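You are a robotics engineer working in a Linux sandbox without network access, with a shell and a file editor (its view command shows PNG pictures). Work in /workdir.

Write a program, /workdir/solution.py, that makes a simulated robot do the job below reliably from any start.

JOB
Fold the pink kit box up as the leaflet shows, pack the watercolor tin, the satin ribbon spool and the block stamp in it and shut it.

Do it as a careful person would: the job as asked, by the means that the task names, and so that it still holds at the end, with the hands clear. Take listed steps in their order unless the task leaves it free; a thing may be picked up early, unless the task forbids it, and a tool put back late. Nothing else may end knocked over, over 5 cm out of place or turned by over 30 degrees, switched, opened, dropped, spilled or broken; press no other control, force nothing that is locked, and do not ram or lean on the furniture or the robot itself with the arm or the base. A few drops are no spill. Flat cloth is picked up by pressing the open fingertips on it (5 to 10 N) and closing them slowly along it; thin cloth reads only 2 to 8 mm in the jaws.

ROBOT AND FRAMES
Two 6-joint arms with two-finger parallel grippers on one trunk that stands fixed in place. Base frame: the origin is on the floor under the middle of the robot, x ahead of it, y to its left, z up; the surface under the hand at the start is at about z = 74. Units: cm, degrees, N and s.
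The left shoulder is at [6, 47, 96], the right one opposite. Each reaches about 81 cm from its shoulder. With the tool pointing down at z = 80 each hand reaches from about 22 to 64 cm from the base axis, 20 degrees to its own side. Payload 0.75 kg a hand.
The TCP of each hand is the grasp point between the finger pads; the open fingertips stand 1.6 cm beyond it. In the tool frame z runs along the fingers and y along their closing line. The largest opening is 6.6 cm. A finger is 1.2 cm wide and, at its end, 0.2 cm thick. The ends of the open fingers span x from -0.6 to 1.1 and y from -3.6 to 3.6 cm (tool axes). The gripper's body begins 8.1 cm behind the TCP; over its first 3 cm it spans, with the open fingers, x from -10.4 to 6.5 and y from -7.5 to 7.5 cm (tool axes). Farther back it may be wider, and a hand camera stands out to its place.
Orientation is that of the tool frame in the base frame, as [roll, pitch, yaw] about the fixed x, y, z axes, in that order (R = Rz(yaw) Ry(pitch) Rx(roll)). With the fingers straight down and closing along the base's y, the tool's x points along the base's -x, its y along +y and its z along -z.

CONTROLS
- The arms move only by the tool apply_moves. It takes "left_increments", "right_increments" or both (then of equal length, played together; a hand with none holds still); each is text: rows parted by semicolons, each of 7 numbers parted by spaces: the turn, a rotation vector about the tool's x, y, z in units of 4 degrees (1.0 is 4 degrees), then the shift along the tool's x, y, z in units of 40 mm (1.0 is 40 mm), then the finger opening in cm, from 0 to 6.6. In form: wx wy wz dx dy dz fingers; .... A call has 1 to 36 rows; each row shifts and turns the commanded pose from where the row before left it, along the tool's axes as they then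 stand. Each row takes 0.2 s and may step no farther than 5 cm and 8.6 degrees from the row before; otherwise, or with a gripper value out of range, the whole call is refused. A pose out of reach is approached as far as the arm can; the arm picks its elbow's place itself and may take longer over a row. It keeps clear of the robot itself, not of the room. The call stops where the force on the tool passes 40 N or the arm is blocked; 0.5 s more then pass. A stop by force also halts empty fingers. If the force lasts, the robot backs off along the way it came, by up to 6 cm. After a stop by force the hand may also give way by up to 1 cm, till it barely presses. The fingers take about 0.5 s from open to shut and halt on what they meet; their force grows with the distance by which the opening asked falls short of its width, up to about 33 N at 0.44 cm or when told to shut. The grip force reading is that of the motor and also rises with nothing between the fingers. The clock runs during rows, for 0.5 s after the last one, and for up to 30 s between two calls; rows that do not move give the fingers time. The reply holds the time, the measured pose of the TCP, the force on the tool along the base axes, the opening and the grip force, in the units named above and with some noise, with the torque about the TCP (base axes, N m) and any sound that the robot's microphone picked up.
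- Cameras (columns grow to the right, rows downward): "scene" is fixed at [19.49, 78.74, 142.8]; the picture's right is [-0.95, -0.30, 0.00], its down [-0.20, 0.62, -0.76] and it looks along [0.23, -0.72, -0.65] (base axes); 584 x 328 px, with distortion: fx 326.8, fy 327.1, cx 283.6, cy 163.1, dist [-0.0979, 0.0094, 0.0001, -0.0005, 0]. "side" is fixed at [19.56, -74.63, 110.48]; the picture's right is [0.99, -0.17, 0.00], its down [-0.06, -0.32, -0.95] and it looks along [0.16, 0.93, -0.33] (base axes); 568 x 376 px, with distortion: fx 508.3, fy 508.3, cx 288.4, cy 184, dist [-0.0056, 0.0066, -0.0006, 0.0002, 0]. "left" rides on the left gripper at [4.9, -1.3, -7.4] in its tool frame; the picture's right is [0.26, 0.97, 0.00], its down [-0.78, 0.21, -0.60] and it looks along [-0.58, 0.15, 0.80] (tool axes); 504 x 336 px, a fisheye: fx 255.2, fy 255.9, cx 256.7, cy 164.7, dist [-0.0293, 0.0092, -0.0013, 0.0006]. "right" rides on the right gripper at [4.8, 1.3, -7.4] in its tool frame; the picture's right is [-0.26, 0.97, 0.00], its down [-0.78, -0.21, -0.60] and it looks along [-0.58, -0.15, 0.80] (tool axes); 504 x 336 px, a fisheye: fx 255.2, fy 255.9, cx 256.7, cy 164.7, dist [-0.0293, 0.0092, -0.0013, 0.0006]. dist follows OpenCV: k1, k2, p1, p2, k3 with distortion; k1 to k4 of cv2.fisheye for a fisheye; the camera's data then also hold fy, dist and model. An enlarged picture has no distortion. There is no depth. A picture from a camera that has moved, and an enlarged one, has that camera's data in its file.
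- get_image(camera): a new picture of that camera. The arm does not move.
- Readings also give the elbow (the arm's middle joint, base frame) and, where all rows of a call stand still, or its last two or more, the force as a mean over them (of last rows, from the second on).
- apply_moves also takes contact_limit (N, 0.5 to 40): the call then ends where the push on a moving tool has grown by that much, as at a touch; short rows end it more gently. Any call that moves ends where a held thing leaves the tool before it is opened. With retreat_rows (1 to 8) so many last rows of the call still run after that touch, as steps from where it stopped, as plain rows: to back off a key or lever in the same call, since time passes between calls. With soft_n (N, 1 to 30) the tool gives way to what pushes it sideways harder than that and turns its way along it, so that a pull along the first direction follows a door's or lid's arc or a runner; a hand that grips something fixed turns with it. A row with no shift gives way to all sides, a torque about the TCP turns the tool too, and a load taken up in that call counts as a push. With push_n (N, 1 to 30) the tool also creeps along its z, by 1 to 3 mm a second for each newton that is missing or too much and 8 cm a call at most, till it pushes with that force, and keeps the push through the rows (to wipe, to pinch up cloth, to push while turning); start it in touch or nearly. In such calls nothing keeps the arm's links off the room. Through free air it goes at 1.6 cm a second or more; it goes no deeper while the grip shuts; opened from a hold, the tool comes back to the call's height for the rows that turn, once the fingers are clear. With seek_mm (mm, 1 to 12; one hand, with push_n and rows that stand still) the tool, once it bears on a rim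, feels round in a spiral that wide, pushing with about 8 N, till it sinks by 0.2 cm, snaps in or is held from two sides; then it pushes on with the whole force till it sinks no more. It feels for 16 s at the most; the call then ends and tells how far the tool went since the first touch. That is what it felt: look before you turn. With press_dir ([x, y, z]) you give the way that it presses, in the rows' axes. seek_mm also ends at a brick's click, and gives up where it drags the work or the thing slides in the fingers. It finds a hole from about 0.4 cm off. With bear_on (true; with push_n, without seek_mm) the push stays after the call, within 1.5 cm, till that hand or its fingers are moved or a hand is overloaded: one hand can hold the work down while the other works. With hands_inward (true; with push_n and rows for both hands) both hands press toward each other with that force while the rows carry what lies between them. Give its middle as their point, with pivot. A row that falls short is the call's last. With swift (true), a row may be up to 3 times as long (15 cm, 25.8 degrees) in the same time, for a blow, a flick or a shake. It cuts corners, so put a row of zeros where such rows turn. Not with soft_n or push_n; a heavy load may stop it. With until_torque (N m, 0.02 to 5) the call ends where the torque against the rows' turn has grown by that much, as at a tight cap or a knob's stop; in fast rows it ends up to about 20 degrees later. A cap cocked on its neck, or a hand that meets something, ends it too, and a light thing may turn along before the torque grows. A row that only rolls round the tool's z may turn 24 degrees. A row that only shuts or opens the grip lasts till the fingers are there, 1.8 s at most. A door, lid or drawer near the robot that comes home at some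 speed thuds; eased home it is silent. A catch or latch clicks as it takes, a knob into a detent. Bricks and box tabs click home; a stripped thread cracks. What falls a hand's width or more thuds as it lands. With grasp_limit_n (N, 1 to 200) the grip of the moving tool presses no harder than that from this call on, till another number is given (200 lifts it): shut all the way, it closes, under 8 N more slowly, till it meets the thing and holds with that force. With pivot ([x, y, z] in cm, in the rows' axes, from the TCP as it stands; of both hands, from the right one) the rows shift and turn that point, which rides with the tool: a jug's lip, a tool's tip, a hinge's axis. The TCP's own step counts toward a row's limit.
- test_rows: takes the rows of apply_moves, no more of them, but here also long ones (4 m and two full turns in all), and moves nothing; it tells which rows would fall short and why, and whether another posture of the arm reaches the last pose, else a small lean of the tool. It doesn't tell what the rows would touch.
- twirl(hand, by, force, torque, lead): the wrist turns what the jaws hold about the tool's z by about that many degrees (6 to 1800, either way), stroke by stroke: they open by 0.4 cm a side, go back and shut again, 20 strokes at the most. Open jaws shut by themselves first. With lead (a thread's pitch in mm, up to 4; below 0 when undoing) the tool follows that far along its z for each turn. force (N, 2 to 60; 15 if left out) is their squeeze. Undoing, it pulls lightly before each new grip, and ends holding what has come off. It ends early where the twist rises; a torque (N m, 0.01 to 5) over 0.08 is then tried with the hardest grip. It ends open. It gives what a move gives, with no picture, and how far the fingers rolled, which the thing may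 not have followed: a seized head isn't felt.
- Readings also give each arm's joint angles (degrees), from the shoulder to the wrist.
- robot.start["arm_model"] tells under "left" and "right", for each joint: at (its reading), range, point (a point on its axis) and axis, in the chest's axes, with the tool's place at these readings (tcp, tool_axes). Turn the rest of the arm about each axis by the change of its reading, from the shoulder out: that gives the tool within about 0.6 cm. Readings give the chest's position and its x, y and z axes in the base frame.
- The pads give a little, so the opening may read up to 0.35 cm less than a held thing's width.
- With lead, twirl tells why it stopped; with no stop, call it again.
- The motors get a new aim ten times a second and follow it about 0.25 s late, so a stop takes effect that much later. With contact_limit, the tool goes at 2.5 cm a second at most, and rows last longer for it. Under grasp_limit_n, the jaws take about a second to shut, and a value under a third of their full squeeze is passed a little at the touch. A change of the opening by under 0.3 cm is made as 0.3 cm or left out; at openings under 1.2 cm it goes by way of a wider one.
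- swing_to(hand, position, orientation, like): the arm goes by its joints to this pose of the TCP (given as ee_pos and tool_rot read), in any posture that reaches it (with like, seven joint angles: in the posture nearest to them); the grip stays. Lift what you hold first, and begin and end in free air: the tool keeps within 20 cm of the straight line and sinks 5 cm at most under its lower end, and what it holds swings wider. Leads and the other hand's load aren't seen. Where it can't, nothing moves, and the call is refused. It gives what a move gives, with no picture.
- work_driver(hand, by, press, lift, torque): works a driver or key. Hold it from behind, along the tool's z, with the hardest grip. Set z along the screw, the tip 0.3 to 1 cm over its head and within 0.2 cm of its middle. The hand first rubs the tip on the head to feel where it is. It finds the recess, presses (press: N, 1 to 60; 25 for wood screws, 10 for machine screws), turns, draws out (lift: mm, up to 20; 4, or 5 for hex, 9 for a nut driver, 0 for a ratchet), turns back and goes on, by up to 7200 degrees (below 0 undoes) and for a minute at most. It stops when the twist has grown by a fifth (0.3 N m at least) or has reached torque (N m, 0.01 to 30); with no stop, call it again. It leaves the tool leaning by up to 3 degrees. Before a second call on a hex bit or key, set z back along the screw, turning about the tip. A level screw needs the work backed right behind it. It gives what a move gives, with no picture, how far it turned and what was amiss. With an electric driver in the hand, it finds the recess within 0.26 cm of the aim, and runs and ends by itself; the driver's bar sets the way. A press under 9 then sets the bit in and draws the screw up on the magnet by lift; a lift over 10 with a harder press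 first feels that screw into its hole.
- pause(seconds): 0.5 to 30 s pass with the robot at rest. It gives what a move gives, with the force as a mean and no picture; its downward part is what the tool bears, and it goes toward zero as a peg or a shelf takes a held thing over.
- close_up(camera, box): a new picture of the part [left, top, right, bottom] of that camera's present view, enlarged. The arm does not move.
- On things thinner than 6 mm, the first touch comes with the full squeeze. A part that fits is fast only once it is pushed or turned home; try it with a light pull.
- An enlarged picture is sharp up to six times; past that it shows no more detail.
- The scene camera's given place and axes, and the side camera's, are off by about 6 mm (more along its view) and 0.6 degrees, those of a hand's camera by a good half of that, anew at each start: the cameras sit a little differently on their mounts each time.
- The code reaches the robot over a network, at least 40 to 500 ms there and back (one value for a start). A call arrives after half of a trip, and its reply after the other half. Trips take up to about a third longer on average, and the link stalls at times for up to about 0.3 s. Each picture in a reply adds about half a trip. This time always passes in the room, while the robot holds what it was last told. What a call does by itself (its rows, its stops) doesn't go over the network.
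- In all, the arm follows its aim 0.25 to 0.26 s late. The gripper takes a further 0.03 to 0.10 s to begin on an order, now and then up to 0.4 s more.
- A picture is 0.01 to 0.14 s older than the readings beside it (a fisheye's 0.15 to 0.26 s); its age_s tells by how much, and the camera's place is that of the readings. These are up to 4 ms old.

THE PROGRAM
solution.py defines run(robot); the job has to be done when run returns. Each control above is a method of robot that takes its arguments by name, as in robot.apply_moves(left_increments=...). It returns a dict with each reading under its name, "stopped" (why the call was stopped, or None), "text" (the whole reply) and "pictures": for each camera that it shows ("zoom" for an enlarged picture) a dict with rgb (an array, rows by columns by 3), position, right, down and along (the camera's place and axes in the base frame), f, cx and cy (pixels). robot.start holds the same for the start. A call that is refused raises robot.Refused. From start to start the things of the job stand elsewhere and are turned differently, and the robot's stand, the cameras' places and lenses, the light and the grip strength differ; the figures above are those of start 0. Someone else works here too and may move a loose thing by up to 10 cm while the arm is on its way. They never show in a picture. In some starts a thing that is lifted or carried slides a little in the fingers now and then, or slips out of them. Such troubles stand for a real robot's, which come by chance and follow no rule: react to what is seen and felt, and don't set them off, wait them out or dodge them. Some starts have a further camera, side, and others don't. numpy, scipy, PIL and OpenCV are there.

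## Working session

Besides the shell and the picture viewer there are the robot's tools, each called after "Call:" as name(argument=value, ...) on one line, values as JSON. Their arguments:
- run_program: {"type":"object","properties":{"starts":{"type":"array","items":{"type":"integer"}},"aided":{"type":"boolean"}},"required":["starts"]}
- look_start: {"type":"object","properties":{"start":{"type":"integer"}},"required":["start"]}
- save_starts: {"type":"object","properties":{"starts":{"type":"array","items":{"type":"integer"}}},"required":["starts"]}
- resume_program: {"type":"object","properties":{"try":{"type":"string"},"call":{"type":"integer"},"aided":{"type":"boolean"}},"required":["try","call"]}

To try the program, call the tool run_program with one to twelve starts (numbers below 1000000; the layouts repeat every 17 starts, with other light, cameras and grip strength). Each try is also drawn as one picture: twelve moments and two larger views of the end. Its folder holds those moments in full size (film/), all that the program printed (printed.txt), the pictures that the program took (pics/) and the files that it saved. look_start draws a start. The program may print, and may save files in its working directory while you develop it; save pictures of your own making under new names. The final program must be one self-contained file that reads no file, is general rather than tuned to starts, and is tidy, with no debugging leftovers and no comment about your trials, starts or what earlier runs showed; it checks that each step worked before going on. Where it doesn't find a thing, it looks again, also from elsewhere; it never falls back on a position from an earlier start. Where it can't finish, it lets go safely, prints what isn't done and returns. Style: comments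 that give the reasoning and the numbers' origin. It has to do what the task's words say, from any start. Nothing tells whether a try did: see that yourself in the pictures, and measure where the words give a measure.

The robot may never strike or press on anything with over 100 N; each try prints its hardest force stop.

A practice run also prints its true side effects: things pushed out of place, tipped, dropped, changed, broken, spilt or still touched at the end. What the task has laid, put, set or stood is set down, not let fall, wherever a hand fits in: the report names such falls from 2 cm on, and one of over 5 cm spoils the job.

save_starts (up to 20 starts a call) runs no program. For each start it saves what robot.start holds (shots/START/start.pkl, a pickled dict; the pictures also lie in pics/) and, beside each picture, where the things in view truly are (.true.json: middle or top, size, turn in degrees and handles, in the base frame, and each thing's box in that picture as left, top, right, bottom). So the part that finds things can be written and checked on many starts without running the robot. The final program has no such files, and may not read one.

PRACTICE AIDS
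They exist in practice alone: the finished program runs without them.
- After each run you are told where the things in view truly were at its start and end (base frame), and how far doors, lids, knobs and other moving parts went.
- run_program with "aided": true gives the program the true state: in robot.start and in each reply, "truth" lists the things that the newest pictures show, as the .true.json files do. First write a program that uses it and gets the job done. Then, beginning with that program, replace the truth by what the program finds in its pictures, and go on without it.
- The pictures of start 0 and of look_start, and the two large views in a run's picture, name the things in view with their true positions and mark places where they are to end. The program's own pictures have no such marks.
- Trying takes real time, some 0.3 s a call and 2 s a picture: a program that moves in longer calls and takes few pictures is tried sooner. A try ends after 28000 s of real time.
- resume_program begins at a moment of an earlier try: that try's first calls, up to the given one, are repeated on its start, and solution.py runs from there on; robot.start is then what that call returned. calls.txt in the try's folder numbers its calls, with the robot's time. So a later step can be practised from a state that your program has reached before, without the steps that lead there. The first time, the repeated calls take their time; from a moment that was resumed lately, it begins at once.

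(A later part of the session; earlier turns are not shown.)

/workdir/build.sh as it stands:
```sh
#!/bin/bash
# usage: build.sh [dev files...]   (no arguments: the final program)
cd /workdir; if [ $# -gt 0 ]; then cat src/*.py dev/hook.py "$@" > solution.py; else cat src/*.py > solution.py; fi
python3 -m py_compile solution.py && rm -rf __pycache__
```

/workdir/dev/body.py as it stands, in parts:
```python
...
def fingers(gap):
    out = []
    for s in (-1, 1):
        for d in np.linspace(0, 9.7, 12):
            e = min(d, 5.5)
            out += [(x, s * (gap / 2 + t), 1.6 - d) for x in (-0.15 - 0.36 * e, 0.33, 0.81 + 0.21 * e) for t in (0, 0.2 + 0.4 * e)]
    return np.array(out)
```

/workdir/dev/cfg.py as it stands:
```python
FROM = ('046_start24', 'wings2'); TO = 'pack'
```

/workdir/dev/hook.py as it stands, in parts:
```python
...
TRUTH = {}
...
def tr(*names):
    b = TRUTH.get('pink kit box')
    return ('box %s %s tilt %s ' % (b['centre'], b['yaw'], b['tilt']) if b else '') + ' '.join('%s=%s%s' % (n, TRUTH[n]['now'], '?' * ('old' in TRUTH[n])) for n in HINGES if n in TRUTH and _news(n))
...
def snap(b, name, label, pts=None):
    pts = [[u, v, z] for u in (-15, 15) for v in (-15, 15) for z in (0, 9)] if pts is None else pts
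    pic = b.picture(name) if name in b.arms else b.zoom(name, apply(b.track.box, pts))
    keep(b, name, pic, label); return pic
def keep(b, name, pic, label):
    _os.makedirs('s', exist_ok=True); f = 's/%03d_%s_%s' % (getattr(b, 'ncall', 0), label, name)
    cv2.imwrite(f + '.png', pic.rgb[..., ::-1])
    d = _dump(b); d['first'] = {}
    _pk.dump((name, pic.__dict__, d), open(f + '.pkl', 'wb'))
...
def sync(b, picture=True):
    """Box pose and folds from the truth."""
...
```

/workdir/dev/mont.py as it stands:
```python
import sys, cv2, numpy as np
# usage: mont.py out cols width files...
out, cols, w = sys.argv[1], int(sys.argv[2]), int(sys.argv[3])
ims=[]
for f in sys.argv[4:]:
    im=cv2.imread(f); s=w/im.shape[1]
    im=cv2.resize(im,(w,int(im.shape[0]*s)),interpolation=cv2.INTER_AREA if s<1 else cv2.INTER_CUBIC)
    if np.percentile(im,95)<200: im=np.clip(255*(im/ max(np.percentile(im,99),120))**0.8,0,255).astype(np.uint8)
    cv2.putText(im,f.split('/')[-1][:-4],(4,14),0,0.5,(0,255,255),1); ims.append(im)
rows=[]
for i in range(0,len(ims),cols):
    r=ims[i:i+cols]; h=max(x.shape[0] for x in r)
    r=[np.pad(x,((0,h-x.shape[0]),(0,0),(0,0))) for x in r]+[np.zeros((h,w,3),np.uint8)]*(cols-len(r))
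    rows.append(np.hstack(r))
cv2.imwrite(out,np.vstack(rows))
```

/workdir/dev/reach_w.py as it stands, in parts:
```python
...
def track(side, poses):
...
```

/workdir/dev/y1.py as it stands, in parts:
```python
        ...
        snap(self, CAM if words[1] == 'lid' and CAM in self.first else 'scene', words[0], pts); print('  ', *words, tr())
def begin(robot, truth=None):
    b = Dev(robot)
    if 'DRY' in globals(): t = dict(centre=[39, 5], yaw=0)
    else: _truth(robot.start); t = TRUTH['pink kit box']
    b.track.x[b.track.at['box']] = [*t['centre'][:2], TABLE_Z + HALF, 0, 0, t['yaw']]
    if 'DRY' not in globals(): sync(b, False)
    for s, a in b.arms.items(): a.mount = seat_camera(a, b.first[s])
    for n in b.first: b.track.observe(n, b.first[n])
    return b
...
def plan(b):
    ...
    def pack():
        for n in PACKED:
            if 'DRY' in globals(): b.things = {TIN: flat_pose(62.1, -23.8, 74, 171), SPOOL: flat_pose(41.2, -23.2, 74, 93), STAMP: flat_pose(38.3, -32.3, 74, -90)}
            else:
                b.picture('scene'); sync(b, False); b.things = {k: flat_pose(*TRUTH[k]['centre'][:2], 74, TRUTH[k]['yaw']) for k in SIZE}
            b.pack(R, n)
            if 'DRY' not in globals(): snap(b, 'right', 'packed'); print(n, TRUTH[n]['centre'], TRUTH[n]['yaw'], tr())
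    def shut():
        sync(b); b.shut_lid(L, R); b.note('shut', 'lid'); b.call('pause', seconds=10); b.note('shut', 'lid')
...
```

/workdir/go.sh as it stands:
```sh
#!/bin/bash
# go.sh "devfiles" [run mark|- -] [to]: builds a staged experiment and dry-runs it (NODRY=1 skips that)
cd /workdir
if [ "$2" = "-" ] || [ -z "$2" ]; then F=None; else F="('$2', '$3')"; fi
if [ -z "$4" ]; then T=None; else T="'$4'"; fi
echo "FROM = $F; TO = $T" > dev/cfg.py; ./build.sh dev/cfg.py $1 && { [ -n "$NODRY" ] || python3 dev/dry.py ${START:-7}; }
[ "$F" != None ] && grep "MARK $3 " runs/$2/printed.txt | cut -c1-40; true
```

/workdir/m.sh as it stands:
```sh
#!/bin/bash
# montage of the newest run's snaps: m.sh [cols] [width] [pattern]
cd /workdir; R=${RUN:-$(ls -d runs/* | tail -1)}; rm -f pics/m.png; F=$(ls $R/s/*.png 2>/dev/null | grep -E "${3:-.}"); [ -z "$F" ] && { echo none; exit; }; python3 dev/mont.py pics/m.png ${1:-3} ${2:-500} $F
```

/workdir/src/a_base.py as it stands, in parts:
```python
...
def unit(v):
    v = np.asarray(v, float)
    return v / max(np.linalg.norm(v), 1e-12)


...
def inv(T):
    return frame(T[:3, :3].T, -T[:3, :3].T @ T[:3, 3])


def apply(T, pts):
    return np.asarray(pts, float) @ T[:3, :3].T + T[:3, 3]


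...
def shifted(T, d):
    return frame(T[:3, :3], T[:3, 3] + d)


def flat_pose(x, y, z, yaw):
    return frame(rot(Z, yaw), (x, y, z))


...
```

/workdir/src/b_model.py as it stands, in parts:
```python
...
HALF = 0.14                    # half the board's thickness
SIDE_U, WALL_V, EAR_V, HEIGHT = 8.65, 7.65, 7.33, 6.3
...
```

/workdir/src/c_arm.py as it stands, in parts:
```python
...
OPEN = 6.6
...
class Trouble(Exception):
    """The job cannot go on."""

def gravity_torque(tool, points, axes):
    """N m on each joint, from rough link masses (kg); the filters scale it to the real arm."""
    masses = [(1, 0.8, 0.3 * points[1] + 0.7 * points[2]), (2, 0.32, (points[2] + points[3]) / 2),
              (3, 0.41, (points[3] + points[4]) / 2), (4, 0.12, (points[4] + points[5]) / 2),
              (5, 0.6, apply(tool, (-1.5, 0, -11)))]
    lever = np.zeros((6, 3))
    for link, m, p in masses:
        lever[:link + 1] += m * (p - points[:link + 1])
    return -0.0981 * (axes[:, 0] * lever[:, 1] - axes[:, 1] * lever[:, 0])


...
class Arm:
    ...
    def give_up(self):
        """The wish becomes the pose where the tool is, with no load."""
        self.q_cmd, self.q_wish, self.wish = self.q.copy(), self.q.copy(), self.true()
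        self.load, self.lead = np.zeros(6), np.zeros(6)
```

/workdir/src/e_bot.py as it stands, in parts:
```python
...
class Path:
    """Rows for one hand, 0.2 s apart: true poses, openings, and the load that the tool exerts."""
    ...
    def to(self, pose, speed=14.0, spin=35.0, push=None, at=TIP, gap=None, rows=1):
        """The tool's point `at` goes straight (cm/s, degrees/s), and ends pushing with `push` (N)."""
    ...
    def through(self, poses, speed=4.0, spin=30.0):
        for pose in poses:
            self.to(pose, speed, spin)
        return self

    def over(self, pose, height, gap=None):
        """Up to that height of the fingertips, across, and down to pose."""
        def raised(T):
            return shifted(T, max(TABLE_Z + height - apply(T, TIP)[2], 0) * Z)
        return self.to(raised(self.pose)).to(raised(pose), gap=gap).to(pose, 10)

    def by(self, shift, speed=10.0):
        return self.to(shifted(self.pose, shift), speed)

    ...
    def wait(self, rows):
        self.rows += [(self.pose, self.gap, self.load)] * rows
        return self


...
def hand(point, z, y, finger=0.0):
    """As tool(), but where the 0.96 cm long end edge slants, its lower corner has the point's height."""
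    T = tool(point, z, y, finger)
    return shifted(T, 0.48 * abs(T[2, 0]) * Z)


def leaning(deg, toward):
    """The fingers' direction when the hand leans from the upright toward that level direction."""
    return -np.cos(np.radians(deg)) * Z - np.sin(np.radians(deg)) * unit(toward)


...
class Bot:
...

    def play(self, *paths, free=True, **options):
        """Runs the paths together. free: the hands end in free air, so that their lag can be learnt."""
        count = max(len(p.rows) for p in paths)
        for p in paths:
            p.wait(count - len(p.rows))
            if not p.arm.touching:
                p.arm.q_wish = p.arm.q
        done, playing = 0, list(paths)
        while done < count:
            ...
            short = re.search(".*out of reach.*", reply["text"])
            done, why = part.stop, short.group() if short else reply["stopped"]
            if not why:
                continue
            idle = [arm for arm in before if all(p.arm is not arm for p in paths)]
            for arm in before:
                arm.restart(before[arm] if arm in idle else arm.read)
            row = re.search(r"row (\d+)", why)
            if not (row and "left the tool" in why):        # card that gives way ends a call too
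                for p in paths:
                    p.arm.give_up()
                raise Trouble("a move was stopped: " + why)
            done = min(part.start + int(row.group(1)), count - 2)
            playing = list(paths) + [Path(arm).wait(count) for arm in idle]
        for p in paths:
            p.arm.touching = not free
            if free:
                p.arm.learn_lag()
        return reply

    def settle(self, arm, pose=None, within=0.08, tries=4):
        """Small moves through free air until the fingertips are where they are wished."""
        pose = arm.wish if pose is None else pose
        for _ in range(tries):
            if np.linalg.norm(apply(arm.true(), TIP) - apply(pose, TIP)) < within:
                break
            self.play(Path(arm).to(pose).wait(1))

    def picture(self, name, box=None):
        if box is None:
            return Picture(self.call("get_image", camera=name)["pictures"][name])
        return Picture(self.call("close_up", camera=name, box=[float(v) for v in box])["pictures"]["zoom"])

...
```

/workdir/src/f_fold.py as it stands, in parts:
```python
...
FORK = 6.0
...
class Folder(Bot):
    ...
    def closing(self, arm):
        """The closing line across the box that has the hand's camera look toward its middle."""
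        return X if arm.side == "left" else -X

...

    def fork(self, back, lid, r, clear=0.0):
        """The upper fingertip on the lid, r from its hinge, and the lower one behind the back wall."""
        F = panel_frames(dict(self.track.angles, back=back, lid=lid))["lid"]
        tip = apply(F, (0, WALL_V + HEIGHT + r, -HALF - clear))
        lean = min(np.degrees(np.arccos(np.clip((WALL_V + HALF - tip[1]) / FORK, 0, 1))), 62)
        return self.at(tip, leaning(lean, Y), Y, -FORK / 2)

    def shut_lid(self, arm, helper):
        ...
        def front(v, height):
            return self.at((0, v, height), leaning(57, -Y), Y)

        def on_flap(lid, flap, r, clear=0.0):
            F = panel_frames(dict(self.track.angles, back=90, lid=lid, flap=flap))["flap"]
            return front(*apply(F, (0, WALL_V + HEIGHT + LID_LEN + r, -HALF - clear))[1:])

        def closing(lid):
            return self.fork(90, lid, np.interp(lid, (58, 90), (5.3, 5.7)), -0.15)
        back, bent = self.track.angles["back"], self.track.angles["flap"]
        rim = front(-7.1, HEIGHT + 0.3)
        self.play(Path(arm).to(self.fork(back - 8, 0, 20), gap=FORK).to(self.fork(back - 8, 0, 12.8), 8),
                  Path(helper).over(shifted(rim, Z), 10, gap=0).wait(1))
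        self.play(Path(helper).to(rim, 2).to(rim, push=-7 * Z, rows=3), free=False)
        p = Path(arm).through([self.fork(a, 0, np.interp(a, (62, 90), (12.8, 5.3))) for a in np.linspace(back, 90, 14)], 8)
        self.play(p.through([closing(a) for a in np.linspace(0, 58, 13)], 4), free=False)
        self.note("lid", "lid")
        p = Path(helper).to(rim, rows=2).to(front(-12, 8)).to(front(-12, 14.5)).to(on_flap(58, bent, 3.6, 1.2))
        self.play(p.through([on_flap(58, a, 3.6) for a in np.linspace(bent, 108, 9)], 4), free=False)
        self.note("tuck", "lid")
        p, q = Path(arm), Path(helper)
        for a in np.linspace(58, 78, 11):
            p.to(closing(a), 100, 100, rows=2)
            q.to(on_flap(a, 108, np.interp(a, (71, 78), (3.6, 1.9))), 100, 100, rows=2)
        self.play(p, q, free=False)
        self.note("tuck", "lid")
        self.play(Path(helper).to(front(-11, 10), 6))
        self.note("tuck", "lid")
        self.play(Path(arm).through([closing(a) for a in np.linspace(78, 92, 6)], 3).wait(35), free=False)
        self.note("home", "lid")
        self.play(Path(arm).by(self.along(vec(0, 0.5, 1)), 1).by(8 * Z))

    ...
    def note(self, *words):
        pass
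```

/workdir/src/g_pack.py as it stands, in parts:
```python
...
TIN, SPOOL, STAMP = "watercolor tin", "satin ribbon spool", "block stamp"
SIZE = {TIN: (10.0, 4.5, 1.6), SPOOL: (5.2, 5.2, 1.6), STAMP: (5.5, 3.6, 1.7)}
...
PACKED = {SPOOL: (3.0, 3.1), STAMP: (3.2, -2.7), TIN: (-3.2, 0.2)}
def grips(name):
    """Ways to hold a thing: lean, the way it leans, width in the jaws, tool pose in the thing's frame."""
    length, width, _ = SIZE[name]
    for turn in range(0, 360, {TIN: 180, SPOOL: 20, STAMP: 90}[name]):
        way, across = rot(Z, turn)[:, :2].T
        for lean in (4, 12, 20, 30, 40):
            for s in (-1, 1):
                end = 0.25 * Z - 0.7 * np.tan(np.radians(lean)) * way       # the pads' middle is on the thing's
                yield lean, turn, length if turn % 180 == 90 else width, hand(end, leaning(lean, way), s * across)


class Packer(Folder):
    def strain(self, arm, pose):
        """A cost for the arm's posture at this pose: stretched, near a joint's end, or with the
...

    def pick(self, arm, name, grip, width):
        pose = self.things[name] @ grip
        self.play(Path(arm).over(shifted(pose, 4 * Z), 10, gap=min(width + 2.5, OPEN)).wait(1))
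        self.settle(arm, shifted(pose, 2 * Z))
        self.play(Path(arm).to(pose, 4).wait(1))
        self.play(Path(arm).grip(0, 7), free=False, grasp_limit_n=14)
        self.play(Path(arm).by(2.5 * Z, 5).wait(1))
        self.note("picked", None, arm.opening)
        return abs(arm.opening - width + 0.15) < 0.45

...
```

```bash
cd /workdir && python3 - <<'E'
s=open('src/f_fold.py').read()
s=s.replace("""    def fork(self, back, lid, r, clear=0.0):""","""    def fork(self, back, lid, r, clear=0.0, behind=0.0):""")
s=s.replace("np.clip((WALL_V + HALF - tip[1]) / FORK, 0, 1))), 62)","np.clip((WALL_V + HALF + behind - tip[1]) / FORK, 0, 1))), 62)")
s=s.replace("""        def closing(lid):
            return self.fork(90, lid, np.interp(lid, (58, 90), (5.3, 5.7)), -0.15)""","""        def closing(lid, behind=0.0):
            return self.fork(90, lid, np.interp(lid, (58, 90), (5.3, 5.7)), -0.15, behind)""")
s=s.replace("[closing(a) for a in np.linspace(0, 58, 13)], 4), free=False)","[closing(a, 0.3) for a in np.linspace(0, 60, 13)], 4).wait(15), free=False)")
s=s.replace("""        p = Path(helper).to(rim, rows=2).to(front(-12, 8)).to(front(-12, 14.5)).to(on_flap(58, bent, 3.6, 1.2))
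        self.play(p.through([on_flap(58, a, 3.6) for a in np.linspace(bent, 108, 9)], 4), free=False)""","""        p = Path(helper).to(rim, rows=2).to(front(-12.5, 8)).to(front(-12.5, 16)).to(on_flap(56, bent, 3.6, 1.5))
        self.play(p, Path(arm).wait(6).to(closing(60), rows=3), free=False)
        self.note("ready", "lid")
        self.play(Path(helper).through([on_flap(59, a, 3.6) for a in np.linspace(bent, 112, 9)], 4), free=False)""")
s=s.replace("for a in np.linspace(58, 78, 11):","for a in np.linspace(60, 78, 10):")
s=s.replace("q.to(on_flap(a, 108, np.interp(a, (71, 78), (3.6, 1.9))), 100, 100, rows=2)","q.to(on_flap(a - 1, 112, np.interp(a, (71, 78), (3.6, 2.1))), 100, 100, rows=2)")
s=s.replace("""        self.play(Path(helper).to(front(-11, 10), 6))
""","""        self.play(Path(helper).to(front(-11, 10), 6).to(front(-18, 16)))
""")
open('src/f_fold.py','w').write(s)
E
./go.sh dev/y1.py 049_start24 pack shut
```

```text
  !! shut:1359/shut_lid:1066 box 0.0 flap left row 12/45 q [ 26.  28. 112.  90.  54. -42.]
dry ok: 9 moves, 41 s
MARK pack call 239 t=602.9 box [40.0, -2
```

Call:
resume_program(try="049_start24", call=239, aided=true)

```text
start 24: the program ran to its end; ended at 606 s after 6 calls; force stops 1, the hardest at 40 N; side effects: watercolor tin was let fall 2 cm into its place; picture: runs/050_start24/film.png
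truly, at the start (base frame, cm): pink kit box middle [41.5, 5.9, 74.1], turned 18.0 degrees; watercolor tin middle [62.1, -23.8, 74.8], turned 171.0 degrees; pink kit box inside top [41.4, 6.0, 74.3], turned 18.0 degrees; satin ribbon spool middle [41.2, -23.2, 74.8], turned 92.0 degrees; block stamp middle [38.3, -32.3, 74.8], turned -90.0 degrees; pink kit box left side middle [30.2, 2.2, 74.1], turned to -0.0 degrees (shut 90.0, open 0.0); pink kit box left front ear middle [33.4, -7.6, 74.1], turned to -0.0 degrees (shut 90.0, open 0.0); pink kit box front wall middle [44.8, -4.4, 74.1], turned to -0.0 degrees (shut 90.0, open 0.0); pink kit box left back ear middle [27.1, 12.0, 74.1], turned to 0.0 degrees (shut 90.0, open 0.0); pink kit box wall top middle [45.9, -7.8, 74.1], turned to -0.0 degrees (shut 90.0, open 0.0); pink kit box back wall middle [38.1, 16.2, 74.1], turned to -0.0 degrees (shut 90.0, open 0.0); pink kit box inner wall middle [47.0, -11.0, 74.1], turned to -0.0 degrees (shut 90.0, open 0.0); pink kit box right side middle [52.7, 9.5, 74.1], turned to -0.0 degrees (shut 90.0, open 0.0); pink kit box right front ear middle [55.9, -0.3, 74.1], turned to -0.0 degrees (shut 90.0, open 0.0); pink kit box right back ear middle [49.5, 19.3, 74.1], turned to 0.0 degrees (shut 90.0, open 0.0); pink kit box left lid wing middle [24.8, 23.0, 74.1], turned to 0.0 degrees (shut 90.0, open 0.0)
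truly, at the end (base frame, cm): pink kit box middle [40.1, -2.8, 74.1], turned 1.0 degrees; watercolor tin middle [64.1, -23.0, 74.8], turned 172.0 degrees; pink kit box inside top [40.1, -2.6, 74.3], turned 1.0 degrees; satin ribbon spool middle [43.0, -0.1, 75.1], turned -30.0 degrees; block stamp middle [43.3, -5.5, 75.1], turned -90.0 degrees; pink kit box lid flap middle [39.8, 20.9, 89.4], turned to 56.9 degrees (shut 90.0, open 0.0); pink kit box lid middle [39.8, 15.5, 82.4], turned to -0.1 degrees (shut 90.0, open 0.0); pink kit box right lid wing middle [47.6, 14.5, 84.5], turned to 101.6 degrees (shut 90.0, open 0.0); pink kit box left lid wing middle [32.0, 14.2, 84.5], turned to 98.4 degrees (shut 90.0, open 0.0); pink kit box wall top middle [40.2, -10.1, 80.5], turned to 82.0 degrees (shut 90.0, open 0.0); pink kit box front wall middle [40.2, -10.5, 77.3], turned to 89.6 degrees (shut 90.0, open 0.0); pink kit box inner wall middle [40.2, -9.8, 77.4], turned to 97.2 degrees (shut 90.0, open 0.0); pink kit box back wall middle [40.0, 7.4, 76.1], turned to 37.8 degrees (shut 90.0, open 0.0); pink kit box right side middle [48.7, -2.7, 77.3], turned to 90.1 degrees (shut 90.0, open 0.0); pink kit box right back ear middle [45.7, 4.8, 77.3], turned to 87.0 degrees (shut 90.0, open 0.0); pink kit box left back ear middle [34.3, 4.6, 77.3], turned to 87.8 degrees (shut 90.0, open 0.0)
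truly, parts that move: pink kit box left side turns from 90 (shut) to 0 (open) degrees: -0 at the start, -0 to 90.4 on the way, 90.4 at the end; pink kit box left front ear turns from 90 (shut) to 0 (open) degrees: -0 at the start, -0 to 89.6 on the way, 89.6 at the end; pink kit box front wall turns from 90 (shut) to 0 (open) degrees: -0 at the start, -0 to 90 on the way, 89.6 at the end; pink kit box left back ear turns from 90 (shut) to 0 (open) degrees: 0 at the start, 0 to 87.9 on the way, 87.8 at the end; pink kit box wall top turns from 90 (shut) to 0 (open) degrees: -0 at the start, -0 to 82.4 on the way, 82 at the end; pink kit box back wall turns from 90 (shut) to 0 (open) degrees: -0 at the start, -0 to 86.5 on the way, 37.8 at the end; pink kit box inner wall turns from 90 (shut) to 0 (open) degrees: -0 at the start, -0 to 98 on the way, 97.2 at the end; pink kit box right side turns from 90 (shut) to 0 (open) degrees: -0 at the start, -0 to 90.2 on the way, 90.1 at the end
   [241] stops so far: 1, the hardest at 40 N
TROUBLE shut a move was stopped: right hand out of reach, approached as far as the arm can: row 13 (row 13: joint box [40.1, -2.8, 74.1] 1.0 tilt 0 sideL=89.9? frontearL=89.6 backearL=87.8? sideR=90.1 frontearR=89.6? backearR=87.0 front=89.6 rim=82.0 inner=97.2 back=37.8 wingL=98.4 wingR=101.6 flap=56.9
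   left tip [ 0.32 32.26 11.  ] gap 5.61 F [2.2 0.2 3.5] q [ -3.  25. 122.  73.  70. -60.]
   right tip [ 16.9  -23.62  10.13] gap 1.08 F [ 7.2  4.8 -4.6] q [ 34.  30. 103. -75.  31. 175.]
```

```bash
cd /workdir && wc -l runs/049_start24/calls.txt runs/050_start24/calls.txt && tail -22 runs/049_start24/calls.txt | cut -c1-150 && echo ---- && tail -12 runs/050_start24/calls.txt | cut -c1-200; echo; sed -n 170,180p runs/049_start24/calls.txt | cut -c1-120; tail -3 runs/046_start24/calls.txt | cut -c1-120; tail -3 runs/046_start24/printed.txt
```

```text
  239 runs/049_start24/calls.txt
  245 runs/050_start24/calls.txt
  484 total
218 565.1 s apply_moves
219 566.3 s apply_moves
220 569.0 s apply_moves
221 572.1 s apply_moves
222 572.4 s get_image
223 572.8 s get_image
224 577.6 s apply_moves
225 578.8 s apply_moves
226 580.0 s apply_moves
227 581.2 s apply_moves
228 582.3 s apply_moves
229 583.8 s apply_moves
230 586.0 s apply_moves
231 587.6 s apply_moves
232 592.4 s apply_moves
233 593.5 s apply_moves
234 594.8 s apply_moves
235 595.9 s apply_moves
236 597.0 s apply_moves
237 599.8 s apply_moves
238 602.9 s apply_moves
239 603.2 s get_image
----
234 591.8 s apply_moves
235 592.9 s apply_moves
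236 594.0 s apply_moves
237 596.7 s apply_moves
238 600.3 s apply_moves
239 600.5 s get_image
240 600.9 s close_up
241 604.4 s apply_moves
242 604.7 s close_up
243 605.0 s get_image
244 605.3 s get_image
245 605.7 s close_up

170 462.8 s apply_moves
171 470.7 s apply_moves
172 470.9 s close_up
173 473.9 s apply_moves
174 474.1 s close_up
175 478.0 s apply_moves
176 479.9 s apply_moves
177 482.3 s apply_moves
178 482.5 s close_up
179 485.0 s apply_moves
180 490.9 s apply_moves
172 470.9 s close_up
173 473.9 s apply_moves
174 474.1 s close_up
   insist -0.21 
   over wingL box [41.0, 4.6, 74.2] -1.0 tilt 0 sideL=90.4 frontearL=89.6 backearL=87.9? sideR=90.2 frontearR=89.6? backearR=87.0? front=89.7 rim=82.4 inner=98.0 wingL=165.5 wingR=101.7 flap=56.9
MARK wings2 call 174 t=473.9 box [41.0, 4.6, 74.2] -1.0 tilt 0 sideL=90.4 frontearL=89.6 backearL=87.9? sideR=90.2 frontearR=89.6? backearR=87.0 front=89.7 rim=82.4 inner=98.0 wingL=98.5 wingR=101.7 flap=56.9
```

```bash
cd /workdir && diff <(sed -n 175,239p runs/049_start24/calls.txt) <(sed -n 175,239p runs/050_start24/calls.txt) -y -W 80 | awk 'NR%3==0 || NR>48' | head -40; ls runs/050_start24/film
```

```text
177 482.3 s apply_moves			177 482.3 s apply_moves
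180 490.9 s apply_moves			180 490.9 s apply_moves
183 502.4 s apply_moves			183 502.4 s apply_moves
186 508.5 s apply_moves			186 508.5 s apply_moves
189 511.7 s get_image			189 511.7 s get_image
192 517.0 s apply_moves			192 517.0 s apply_moves
195 520.8 s apply_moves			195 520.8 s apply_moves
198 530.0 s apply_moves			198 530.0 s apply_moves
201 533.3 s apply_moves			201 533.3 s apply_moves
204 540.4 s apply_moves			204 540.4 s apply_moves
207 548.0 s apply_moves			207 548.0 s apply_moves
210 551.4 s apply_moves			210 551.4 s apply_moves
213 556.4 s apply_moves			213 556.4 s apply_moves
216 562.9 s apply_moves			216 562.9 s apply_moves
219 566.3 s apply_moves			219 566.3 s apply_moves
222 572.4 s get_image			222 572.4 s get_image
223 572.8 s get_image			223 572.8 s get_image
224 577.6 s apply_moves			224 577.6 s apply_moves
225 578.8 s apply_moves			225 578.8 s apply_moves
226 580.0 s apply_moves			226 580.0 s apply_moves
227 581.2 s apply_moves			227 581.2 s apply_moves
228 582.3 s apply_moves			228 582.3 s apply_moves
229 583.8 s apply_moves			229 583.8 s apply_moves
230 586.0 s apply_moves			230 586.0 s apply_moves
231 587.6 s apply_moves			231 587.6 s apply_moves
232 592.4 s apply_moves		      |	232 589.4 s apply_moves
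233 593.5 s apply_moves		      |	233 590.5 s apply_moves
234 594.8 s apply_moves		      |	234 591.8 s apply_moves
235 595.9 s apply_moves		      |	235 592.9 s apply_moves
236 597.0 s apply_moves		      |	236 594.0 s apply_moves
237 599.8 s apply_moves		      |	237 596.7 s apply_moves
238 602.9 s apply_moves		      |	238 600.3 s apply_moves
239 603.2 s get_image		      |	239 600.5 s get_image
00_474s.png
01_474s.png
02_502s.png
03_502s.png
04_530s.png
05_530s.png
06_558s.png
07_558s.png
08_588s.png
09_588s.png
10_606s.png
11_606s.png
```

View /workdir/runs/050_start24/film.png

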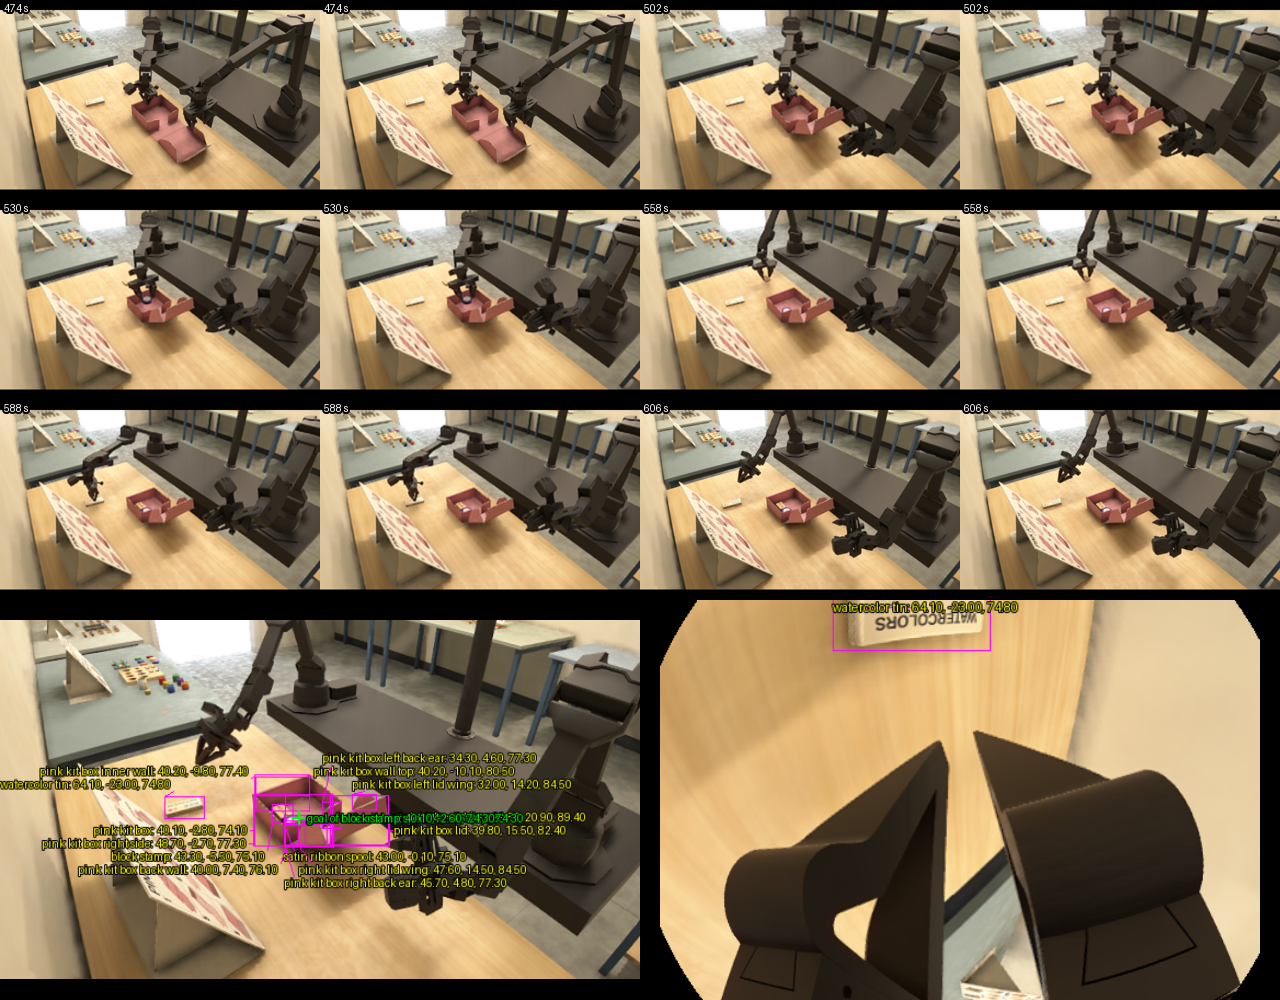

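```bash
cd /workdir && python3 - <<'E'
s=open('src/c_arm.py').read()
s=s.replace('''def gravity_torque''','''class Slipped(Trouble):
    """A carried thing has left the fingers."""


def gravity_torque''',1)
open('src/c_arm.py','w').write(s)
s=open('src/e_bot.py').read()
s=s.replace("def play(self, *paths, free=True, **options):","def play(self, *paths, free=True, carrying=False, **options):")
s=s.replace("""            if not (row and "left the tool" in why):        # card that gives way ends a call too
                for p in paths:
                    p.arm.give_up()
                raise Trouble("a move was stopped: " + why)""","""            lost = row and "left the tool" in why
            if carrying or not lost:        # card that gives way in the fingers ends a call too
                for p in paths:
                    p.arm.give_up()
                raise (Slipped if lost else Trouble)("a move was stopped: " + why)""")
open('src/e_bot.py','w').write(s)
s=open('src/g_pack.py').read()
a=s.index('    def pick')
s=s[:a]+'''    def check_grip(self, arm, width):
        if abs(arm.opening - width + 0.1) > 0.45:
            raise Slipped("the fingers hold nothing of that width")

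    def box_distance(self, point):
        u, v, _ = apply(inv(self.track.box), point)
        return np.hypot(max(abs(u) - SIDE_U, 0), max(-WALL_V - v, 0))

    def carry_thing(self, arm, name, grip, width, goal):
        """Picks a thing up and sets it down at goal. It travels low, and rises only to pass a wall."""
        start, end = self.things[name] @ grip, goal @ grip
        self.play(Path(arm).over(shifted(start, 4 * Z), 10, gap=min(width + 2.5, OPEN)).wait(1))
        self.settle(arm, shifted(start, 2 * Z))
        self.play(Path(arm).to(start, 4).wait(1))
        self.play(Path(arm).grip(0, 7), free=False, grasp_limit_n=18)
        self.check_grip(arm, width)
        p = Path(arm).by(2.4 * Z, 6)
        way = np.linspace(0, 1, 30)[:, None] * (start - end)[:3, 3]
        clear = [d for d in way if self.box_distance(end[:3, 3] + d) > SIZE[name][0] / 2 + 2.5]
        if clear:
            p.to(shifted(end, clear[0] * (1, 1, 0) + 2.4 * Z), 16, 50)
        if self.box_distance(end[:3, 3]) == 0:
            self.play(p.wait(1), carrying=True)
            self.check_grip(arm, width)
            p = Path(arm).by(5.2 * Z, 18).to(shifted(end, 7.4 * Z), 20, 42).wait(1)
        self.play(p.to(shifted(end, 1.0 * Z), 14).to(shifted(end, -0.05 * Z), 2).wait(1), free=False, carrying=True)
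        self.check_grip(arm, width)
        self.play(Path(arm).grip(width + 0.7, 4).by(9 * Z, 8), grasp_limit_n=200)

    def pack(self, arm, name):
        u, v = PACKED[name]
        for _ in range(5):
            self.locate(name)
            if self.box_distance(self.things[name][:3, 3]) == 0:
                return
            options = []
            for lean, turn, width, grip in grips(name):
                goal = self.track.box @ flat_pose(u, v, HALF, -90 - turn)
                if lean <= (12 if grip[2, 0] > 0 else 4) and width == SIZE[name][1]:
                    cost = sum(self.strain(arm, T @ grip) for T in (self.things[name], goal))
                    options.append((cost + lean / 15, grip, width, goal))
            cost, *best = min(options, key=lambda o: o[0])
            if cost == np.inf:
                self.draw_near(arm, name)
                continue
            try:
                self.carry_thing(arm, name, *best)
            except Slipped:
                self.play(Path(arm).grip(arm.opening + 0.7, 2).by(8 * Z, 8), grasp_limit_n=200)

    def draw_near(self, arm, name):
        """Shut fingertips press on a thing's top and draw it toward the shoulder."""
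        top = self.things[name][:3, 3] + SIZE[name][2] * Z
        way = unit((arm.chain.points[1] - top) * (1, 1, 0))
        far = np.linalg.norm(arm.chain.points[1, :2] - top[:2])
        pose = hand(top, leaning(np.interp(far, (60, 72), (25, 50)), way), np.cross(way, Z) * arm.chain.axes[0, 2] * -1)
        self.play(Path(arm).over(shifted(pose, 2 * Z), 10, gap=0).wait(1))
        self.settle(arm, shifted(pose, 0.5 * Z))
        p = Path(arm).to(pose, 1.5).to(pose, push=-5 * Z, rows=3)
        p.to(shifted(pose, np.clip(far - 56, 3, 12) * way), 5, push=2 * way - 5 * Z).wait(1)
        self.play(p.to(p.pose, rows=2).by(8 * Z))
'''
open('src/g_pack.py','w').write(s)
s=open('dev/y1.py').read()
a=s.index("        for n in PACKED:"); b=s.index("    def shut")
s=s[:a]+"""        for n in PACKED:
            b.pack(R, n)
            if 'DRY' not in globals(): print(n, TRUTH[n]['centre'], TRUTH[n]['yaw'], tr())
"""+s[b:]
s=s.replace("def begin(","""    def locate(self, name):
        if 'DRY' in globals():
            self.things = {TIN: flat_pose(62.1, -23.8, 74, 171), SPOOL: flat_pose(41.2, -23.2, 74, 93), STAMP: flat_pose(38.3, -32.3, 74, -90)}
            if name in self.__dict__.setdefault('seen', []): self.things[name] = self.track.box
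            self.seen.append(name); return
        keep(self, 'scene', self.picture('scene'), 'loc'); snap(self, 'right', 'loc'); sync(self, False); self.things = {k: flat_pose(*TRUTH[k]['centre'][:2], 74, TRUTH[k]['yaw']) for k in SIZE}
def begin(""",1)
open('dev/y1.py','w').write(s)
E
./go.sh dev/y1.py 049_start24 lift shut
```

```text
  XX pack:1202/draw_near:1215 row 36 the right hand cannot reach [ 61.2 -24.2  85.3] [ 23.  37.  80.  -1.  36. 175.]
dry trouble the right hand cannot reach [ 61.2 -24.2  85.3]
MARK lift call 188 t=511.1 box [39.9, -2
```

```bash
cd /workdir && python3 - <<'E'
s=open('src/g_pack.py').read()
s=s.replace("""        pose = hand(top, leaning(np.interp(far, (60, 72), (25, 50)), way), np.cross(way, Z) * arm.chain.axes[0, 2] * -1)
""","""        poses = [hand(top, leaning(lean, way), y) for lean in (10, 20, 30, 40, 50) for y in (way, -way)]
        pose = min(poses, key=lambda T: self.strain(arm, T) + self.strain(arm, shifted(T, 10 * way)))
""")
s=s.replace("""            cost, *best = min(options, key=lambda o: o[0])
""","""            cost, *best = min(options, key=lambda o: o[0])
            self.note("cost", None, cost)
""")
open('src/g_pack.py','w').write(s)
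E
./go.sh dev/y1.py 049_start24 lift shut; grep -n "row 36\|def pack" solution.py | head
```

```text
  !! shut:1402/shut_lid:1071 box 0.0 flap left row 11/45 q [ 24.  26. 113.  89.  56. -42.]
dry ok: 22 moves, 74 s
MARK lift call 188 t=511.1 box [39.9, -2
1188:    def pack(self, arm, name):
1397:    def pack():
```

```bash
cd /workdir && python3 - <<'E'
s=open('src/g_pack.py').read()
s=s.replace("for lean in (4, 12, 20, 30, 40):","for lean in (0, 8, 20, 30, 40):").replace("if lean <= (12 if grip[2, 0] > 0 else 4) and width","if lean <= 8 and width")
s=s.replace("""            self.note("cost", None, cost)
""","")
open('src/g_pack.py','w').write(s)
s=open('src/f_fold.py').read()
s=s.replace("""        self.play(Path(arm).to(self.fork(back - 8, 0, 20), gap=FORK)""","""        self.play(Path(arm).over(self.fork(back - 8, 0, 21), 21, gap=FORK)""")
open('src/f_fold.py','w').write(s)
E
./go.sh dev/y1.py 049_start24 lift shut
```

```text
  !! shut:1401/shut_lid:1071 box 0.0 flap left row 11/45 q [ 24.  26. 113.  89.  56. -42.]
dry ok: 22 moves, 76 s
MARK lift call 188 t=511.1 box [39.9, -2
```

Call:
resume_program(try="049_start24", call=188, aided=true)

```text
start 24: the program ran to its end; ended at 650 s after 62 calls; force stops 0; side effects: none; picture: runs/051_start24/film.png
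truly, at the start (base frame, cm): pink kit box middle [41.5, 5.9, 74.1], turned 18.0 degrees; watercolor tin middle [62.1, -23.8, 74.8], turned 171.0 degrees; pink kit box inside top [41.4, 6.0, 74.3], turned 18.0 degrees; satin ribbon spool middle [41.2, -23.2, 74.8], turned 92.0 degrees; block stamp middle [38.3, -32.3, 74.8], turned -90.0 degrees; pink kit box left side middle [30.2, 2.2, 74.1], turned to -0.0 degrees (shut 90.0, open 0.0); pink kit box left front ear middle [33.4, -7.6, 74.1], turned to -0.0 degrees (shut 90.0, open 0.0); pink kit box front wall middle [44.8, -4.4, 74.1], turned to -0.0 degrees (shut 90.0, open 0.0); pink kit box left back ear middle [27.1, 12.0, 74.1], turned to 0.0 degrees (shut 90.0, open 0.0); pink kit box wall top middle [45.9, -7.8, 74.1], turned to -0.0 degrees (shut 90.0, open 0.0); pink kit box back wall middle [38.1, 16.2, 74.1], turned to -0.0 degrees (shut 90.0, open 0.0); pink kit box inner wall middle [47.0, -11.0, 74.1], turned to -0.0 degrees (shut 90.0, open 0.0); pink kit box right side middle [52.7, 9.5, 74.1], turned to -0.0 degrees (shut 90.0, open 0.0); pink kit box right front ear middle [55.9, -0.3, 74.1], turned to -0.0 degrees (shut 90.0, open 0.0); pink kit box right back ear middle [49.5, 19.3, 74.1], turned to 0.0 degrees (shut 90.0, open 0.0); pink kit box left lid wing middle [24.8, 23.0, 74.1], turned to 0.0 degrees (shut 90.0, open 0.0)
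truly, at the end (base frame, cm): pink kit box middle [39.1, -3.3, 74.1], turned 1.0 degrees; watercolor tin middle [35.6, -3.1, 75.1], turned -83.0 degrees; pink kit box inside top [39.1, -3.1, 74.3], turned 1.0 degrees; satin ribbon spool middle [41.8, -0.1, 75.1], turned -35.0 degrees; block stamp middle [42.1, -5.9, 75.1], turned -89.0 degrees; pink kit box lid middle [39.1, -2.5, 81.0], turned to 87.6 degrees (shut 90.0, open 0.0); pink kit box back wall middle [39.0, 4.5, 77.3], turned to 87.7 degrees (shut 90.0, open 0.0); pink kit box right back ear middle [44.7, 4.1, 77.3], turned to 89.5 degrees (shut 90.0, open 0.0); pink kit box left back ear middle [33.3, 4.0, 77.4], turned to 89.4 degrees (shut 90.0, open 0.0); pink kit box right lid wing middle [46.8, -3.0, 78.7], turned to 101.3 degrees (shut 90.0, open 0.0); pink kit box wall top middle [39.2, -10.6, 80.5], turned to 82.1 degrees (shut 90.0, open 0.0); pink kit box left lid wing middle [31.2, -3.1, 78.7], turned to 97.8 degrees (shut 90.0, open 0.0); pink kit box right side middle [47.8, -3.2, 77.3], turned to 90.2 degrees (shut 90.0, open 0.0); pink kit box lid flap middle [39.2, -9.8, 78.9], turned to 91.5 degrees (shut 90.0, open 0.0); pink kit box left side middle [30.4, -3.4, 77.3], turned to 88.9 degrees (shut 90.0, open 0.0); pink kit box front wall middle [39.2, -11.0, 77.3], turned to 89.6 degrees (shut 90.0, open 0.0)
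truly, parts that move: pink kit box left side turns from 90 (shut) to 0 (open) degrees: -0 at the start, -0 to 90.4 on the way, 88.9 at the end; pink kit box left front ear turns from 90 (shut) to 0 (open) degrees: -0 at the start, -0 to 90.4 on the way, 89.6 at the end; pink kit box front wall turns from 90 (shut) to 0 (open) degrees: -0 at the start, -0 to 90.2 on the way, 89.6 at the end; pink kit box left back ear turns from 90 (shut) to 0 (open) degrees: 0 at the start, 0 to 90.1 on the way, 89.4 at the end; pink kit box wall top turns from 90 (shut) to 0 (open) degrees: -0 at the start, -0 to 82.4 on the way, 82.1 at the end; pink kit box back wall turns from 90 (shut) to 0 (open) degrees: -0 at the start, -0 to 90.4 on the way, 87.7 at the end; pink kit box inner wall turns from 90 (shut) to 0 (open) degrees: -0 at the start, -0 to 98 on the way, 97.2 at the end; pink kit box right side turns from 90 (shut) to 0 (open) degrees: -0 at the start, -0 to 90.2 on the way, 90.2 at the end
satin ribbon spool [42.6, 0.5, 75.1] -36.0 box [39.9, -2.7, 74.1] 0.0 tilt 0 sideL=90.4 frontearL=89.6 backearL=87.9 sideR=90.2 frontearR=89.6? backearR=87.0 front=89.6 rim=82.0 inner=97.2 back=38.1 wingL=98.4? wingR=101.6 flap=56.9
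block stamp [42.8, -5.3, 75.1] -90.0 box [39.9, -2.7, 74.1] 0.0 tilt 0 
watercolor tin [35.8, -2.5, 75.1] -83.0 box [39.3, -2.7, 74.1] 1.0 tilt 0 sideL=88.8 back=37.3
MARK pack call 229 t=590.6 box [39.3, -2.7, 74.1] 1.0 tilt 0 
   lid lid box [39.3, -2.7, 74.1] 1.0 tilt 0 frontearL=90.4 backearL=90.1 backearR=90.0 back=90.4 lid=54.0
   ready lid box [39.1, -3.3, 74.1] 0.0 tilt 0 lid=51.9
   tuck lid box [39.1, -3.3, 74.1] 1.0 tilt 0 frontearL=89.6 backearL=89.3 back=85.9 lid=60.1 flap=105.6
   tuck lid box [39.1, -3.3, 74.1] 1.0 tilt 0 lid=74.9 flap=102.8
   tuck lid box [39.1, -3.3, 74.1] 1.0 tilt 0 flap=95.9
   home lid box [39.1, -3.3, 74.1] 1.0 tilt 0 back=87.8 lid=87.5 flap=91.6
   shut lid box [39.1, -3.3, 74.1] 1.0 tilt 0 
   shut lid box [39.1, -3.3, 74.1] 1.0 tilt 0 
MARK shut call 250 t=649.4 box [39.1, -3.3, 74.1] 1.0 tilt 0
```

```bash
cd /workdir && git init -q 2>/dev/null; mkdir -p keep && cp -r src keep/src_051 && cp dev/y1.py keep/y1_051.py; ./m.sh 3 480 side
```

```text
(no output)
```

View /workdir/pics/m.png

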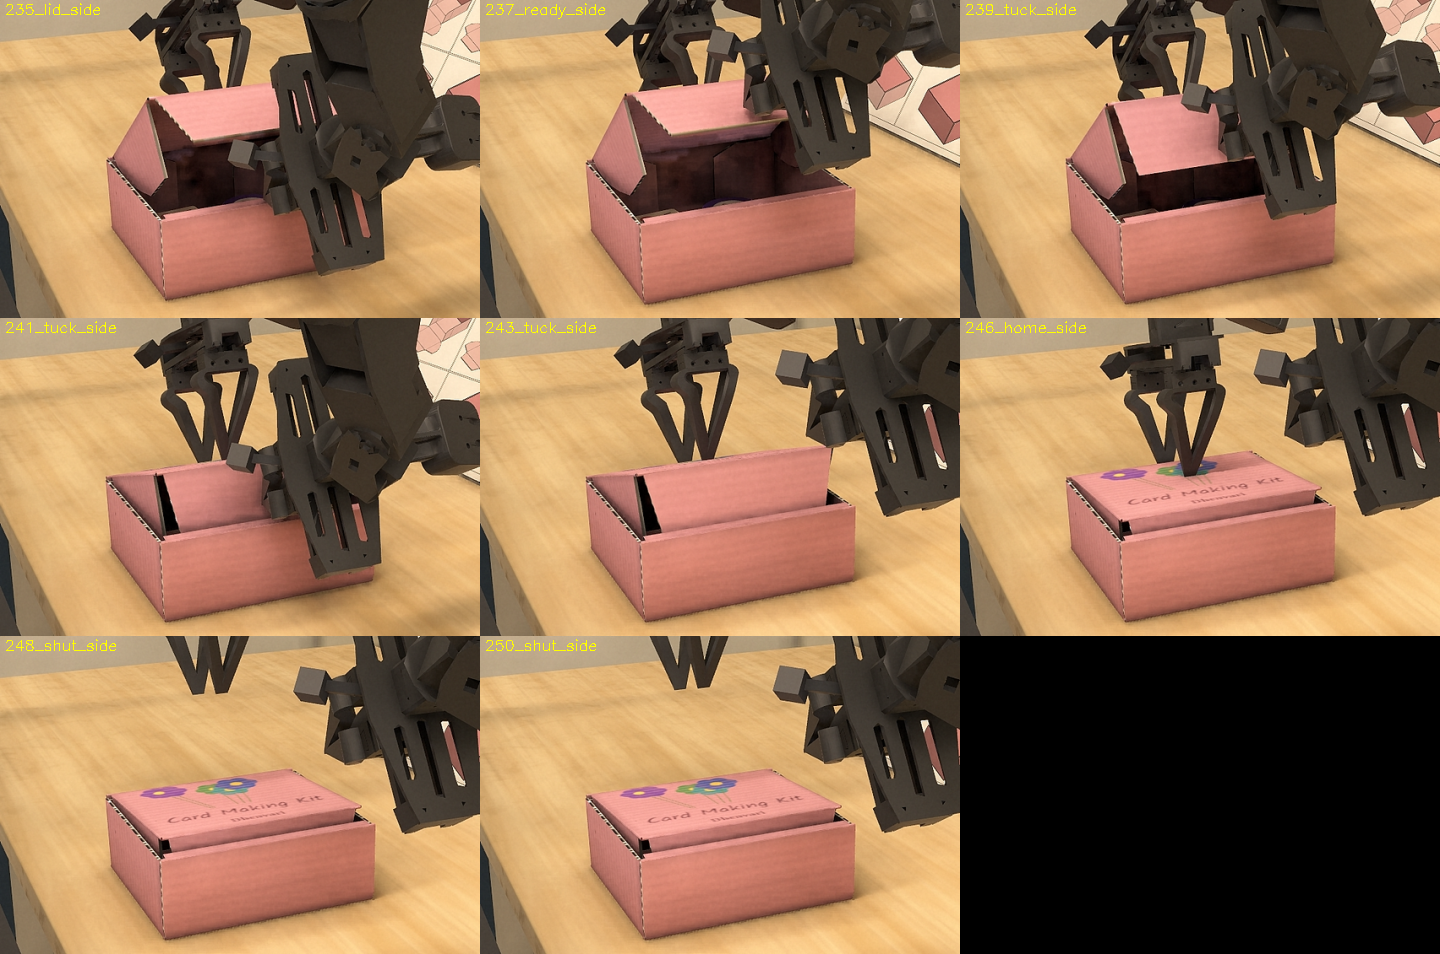

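```bash
cd /workdir && ./m.sh 3 504 loc_right && python3 dev/mont.py pics/m2.png 4 400 $(for s in 0 1 2 3 4 5 6 8 9 10 11 13 14 15 16 12; do echo shots/$s/pics/000_right.png; done)
```

```text
(no output)
```

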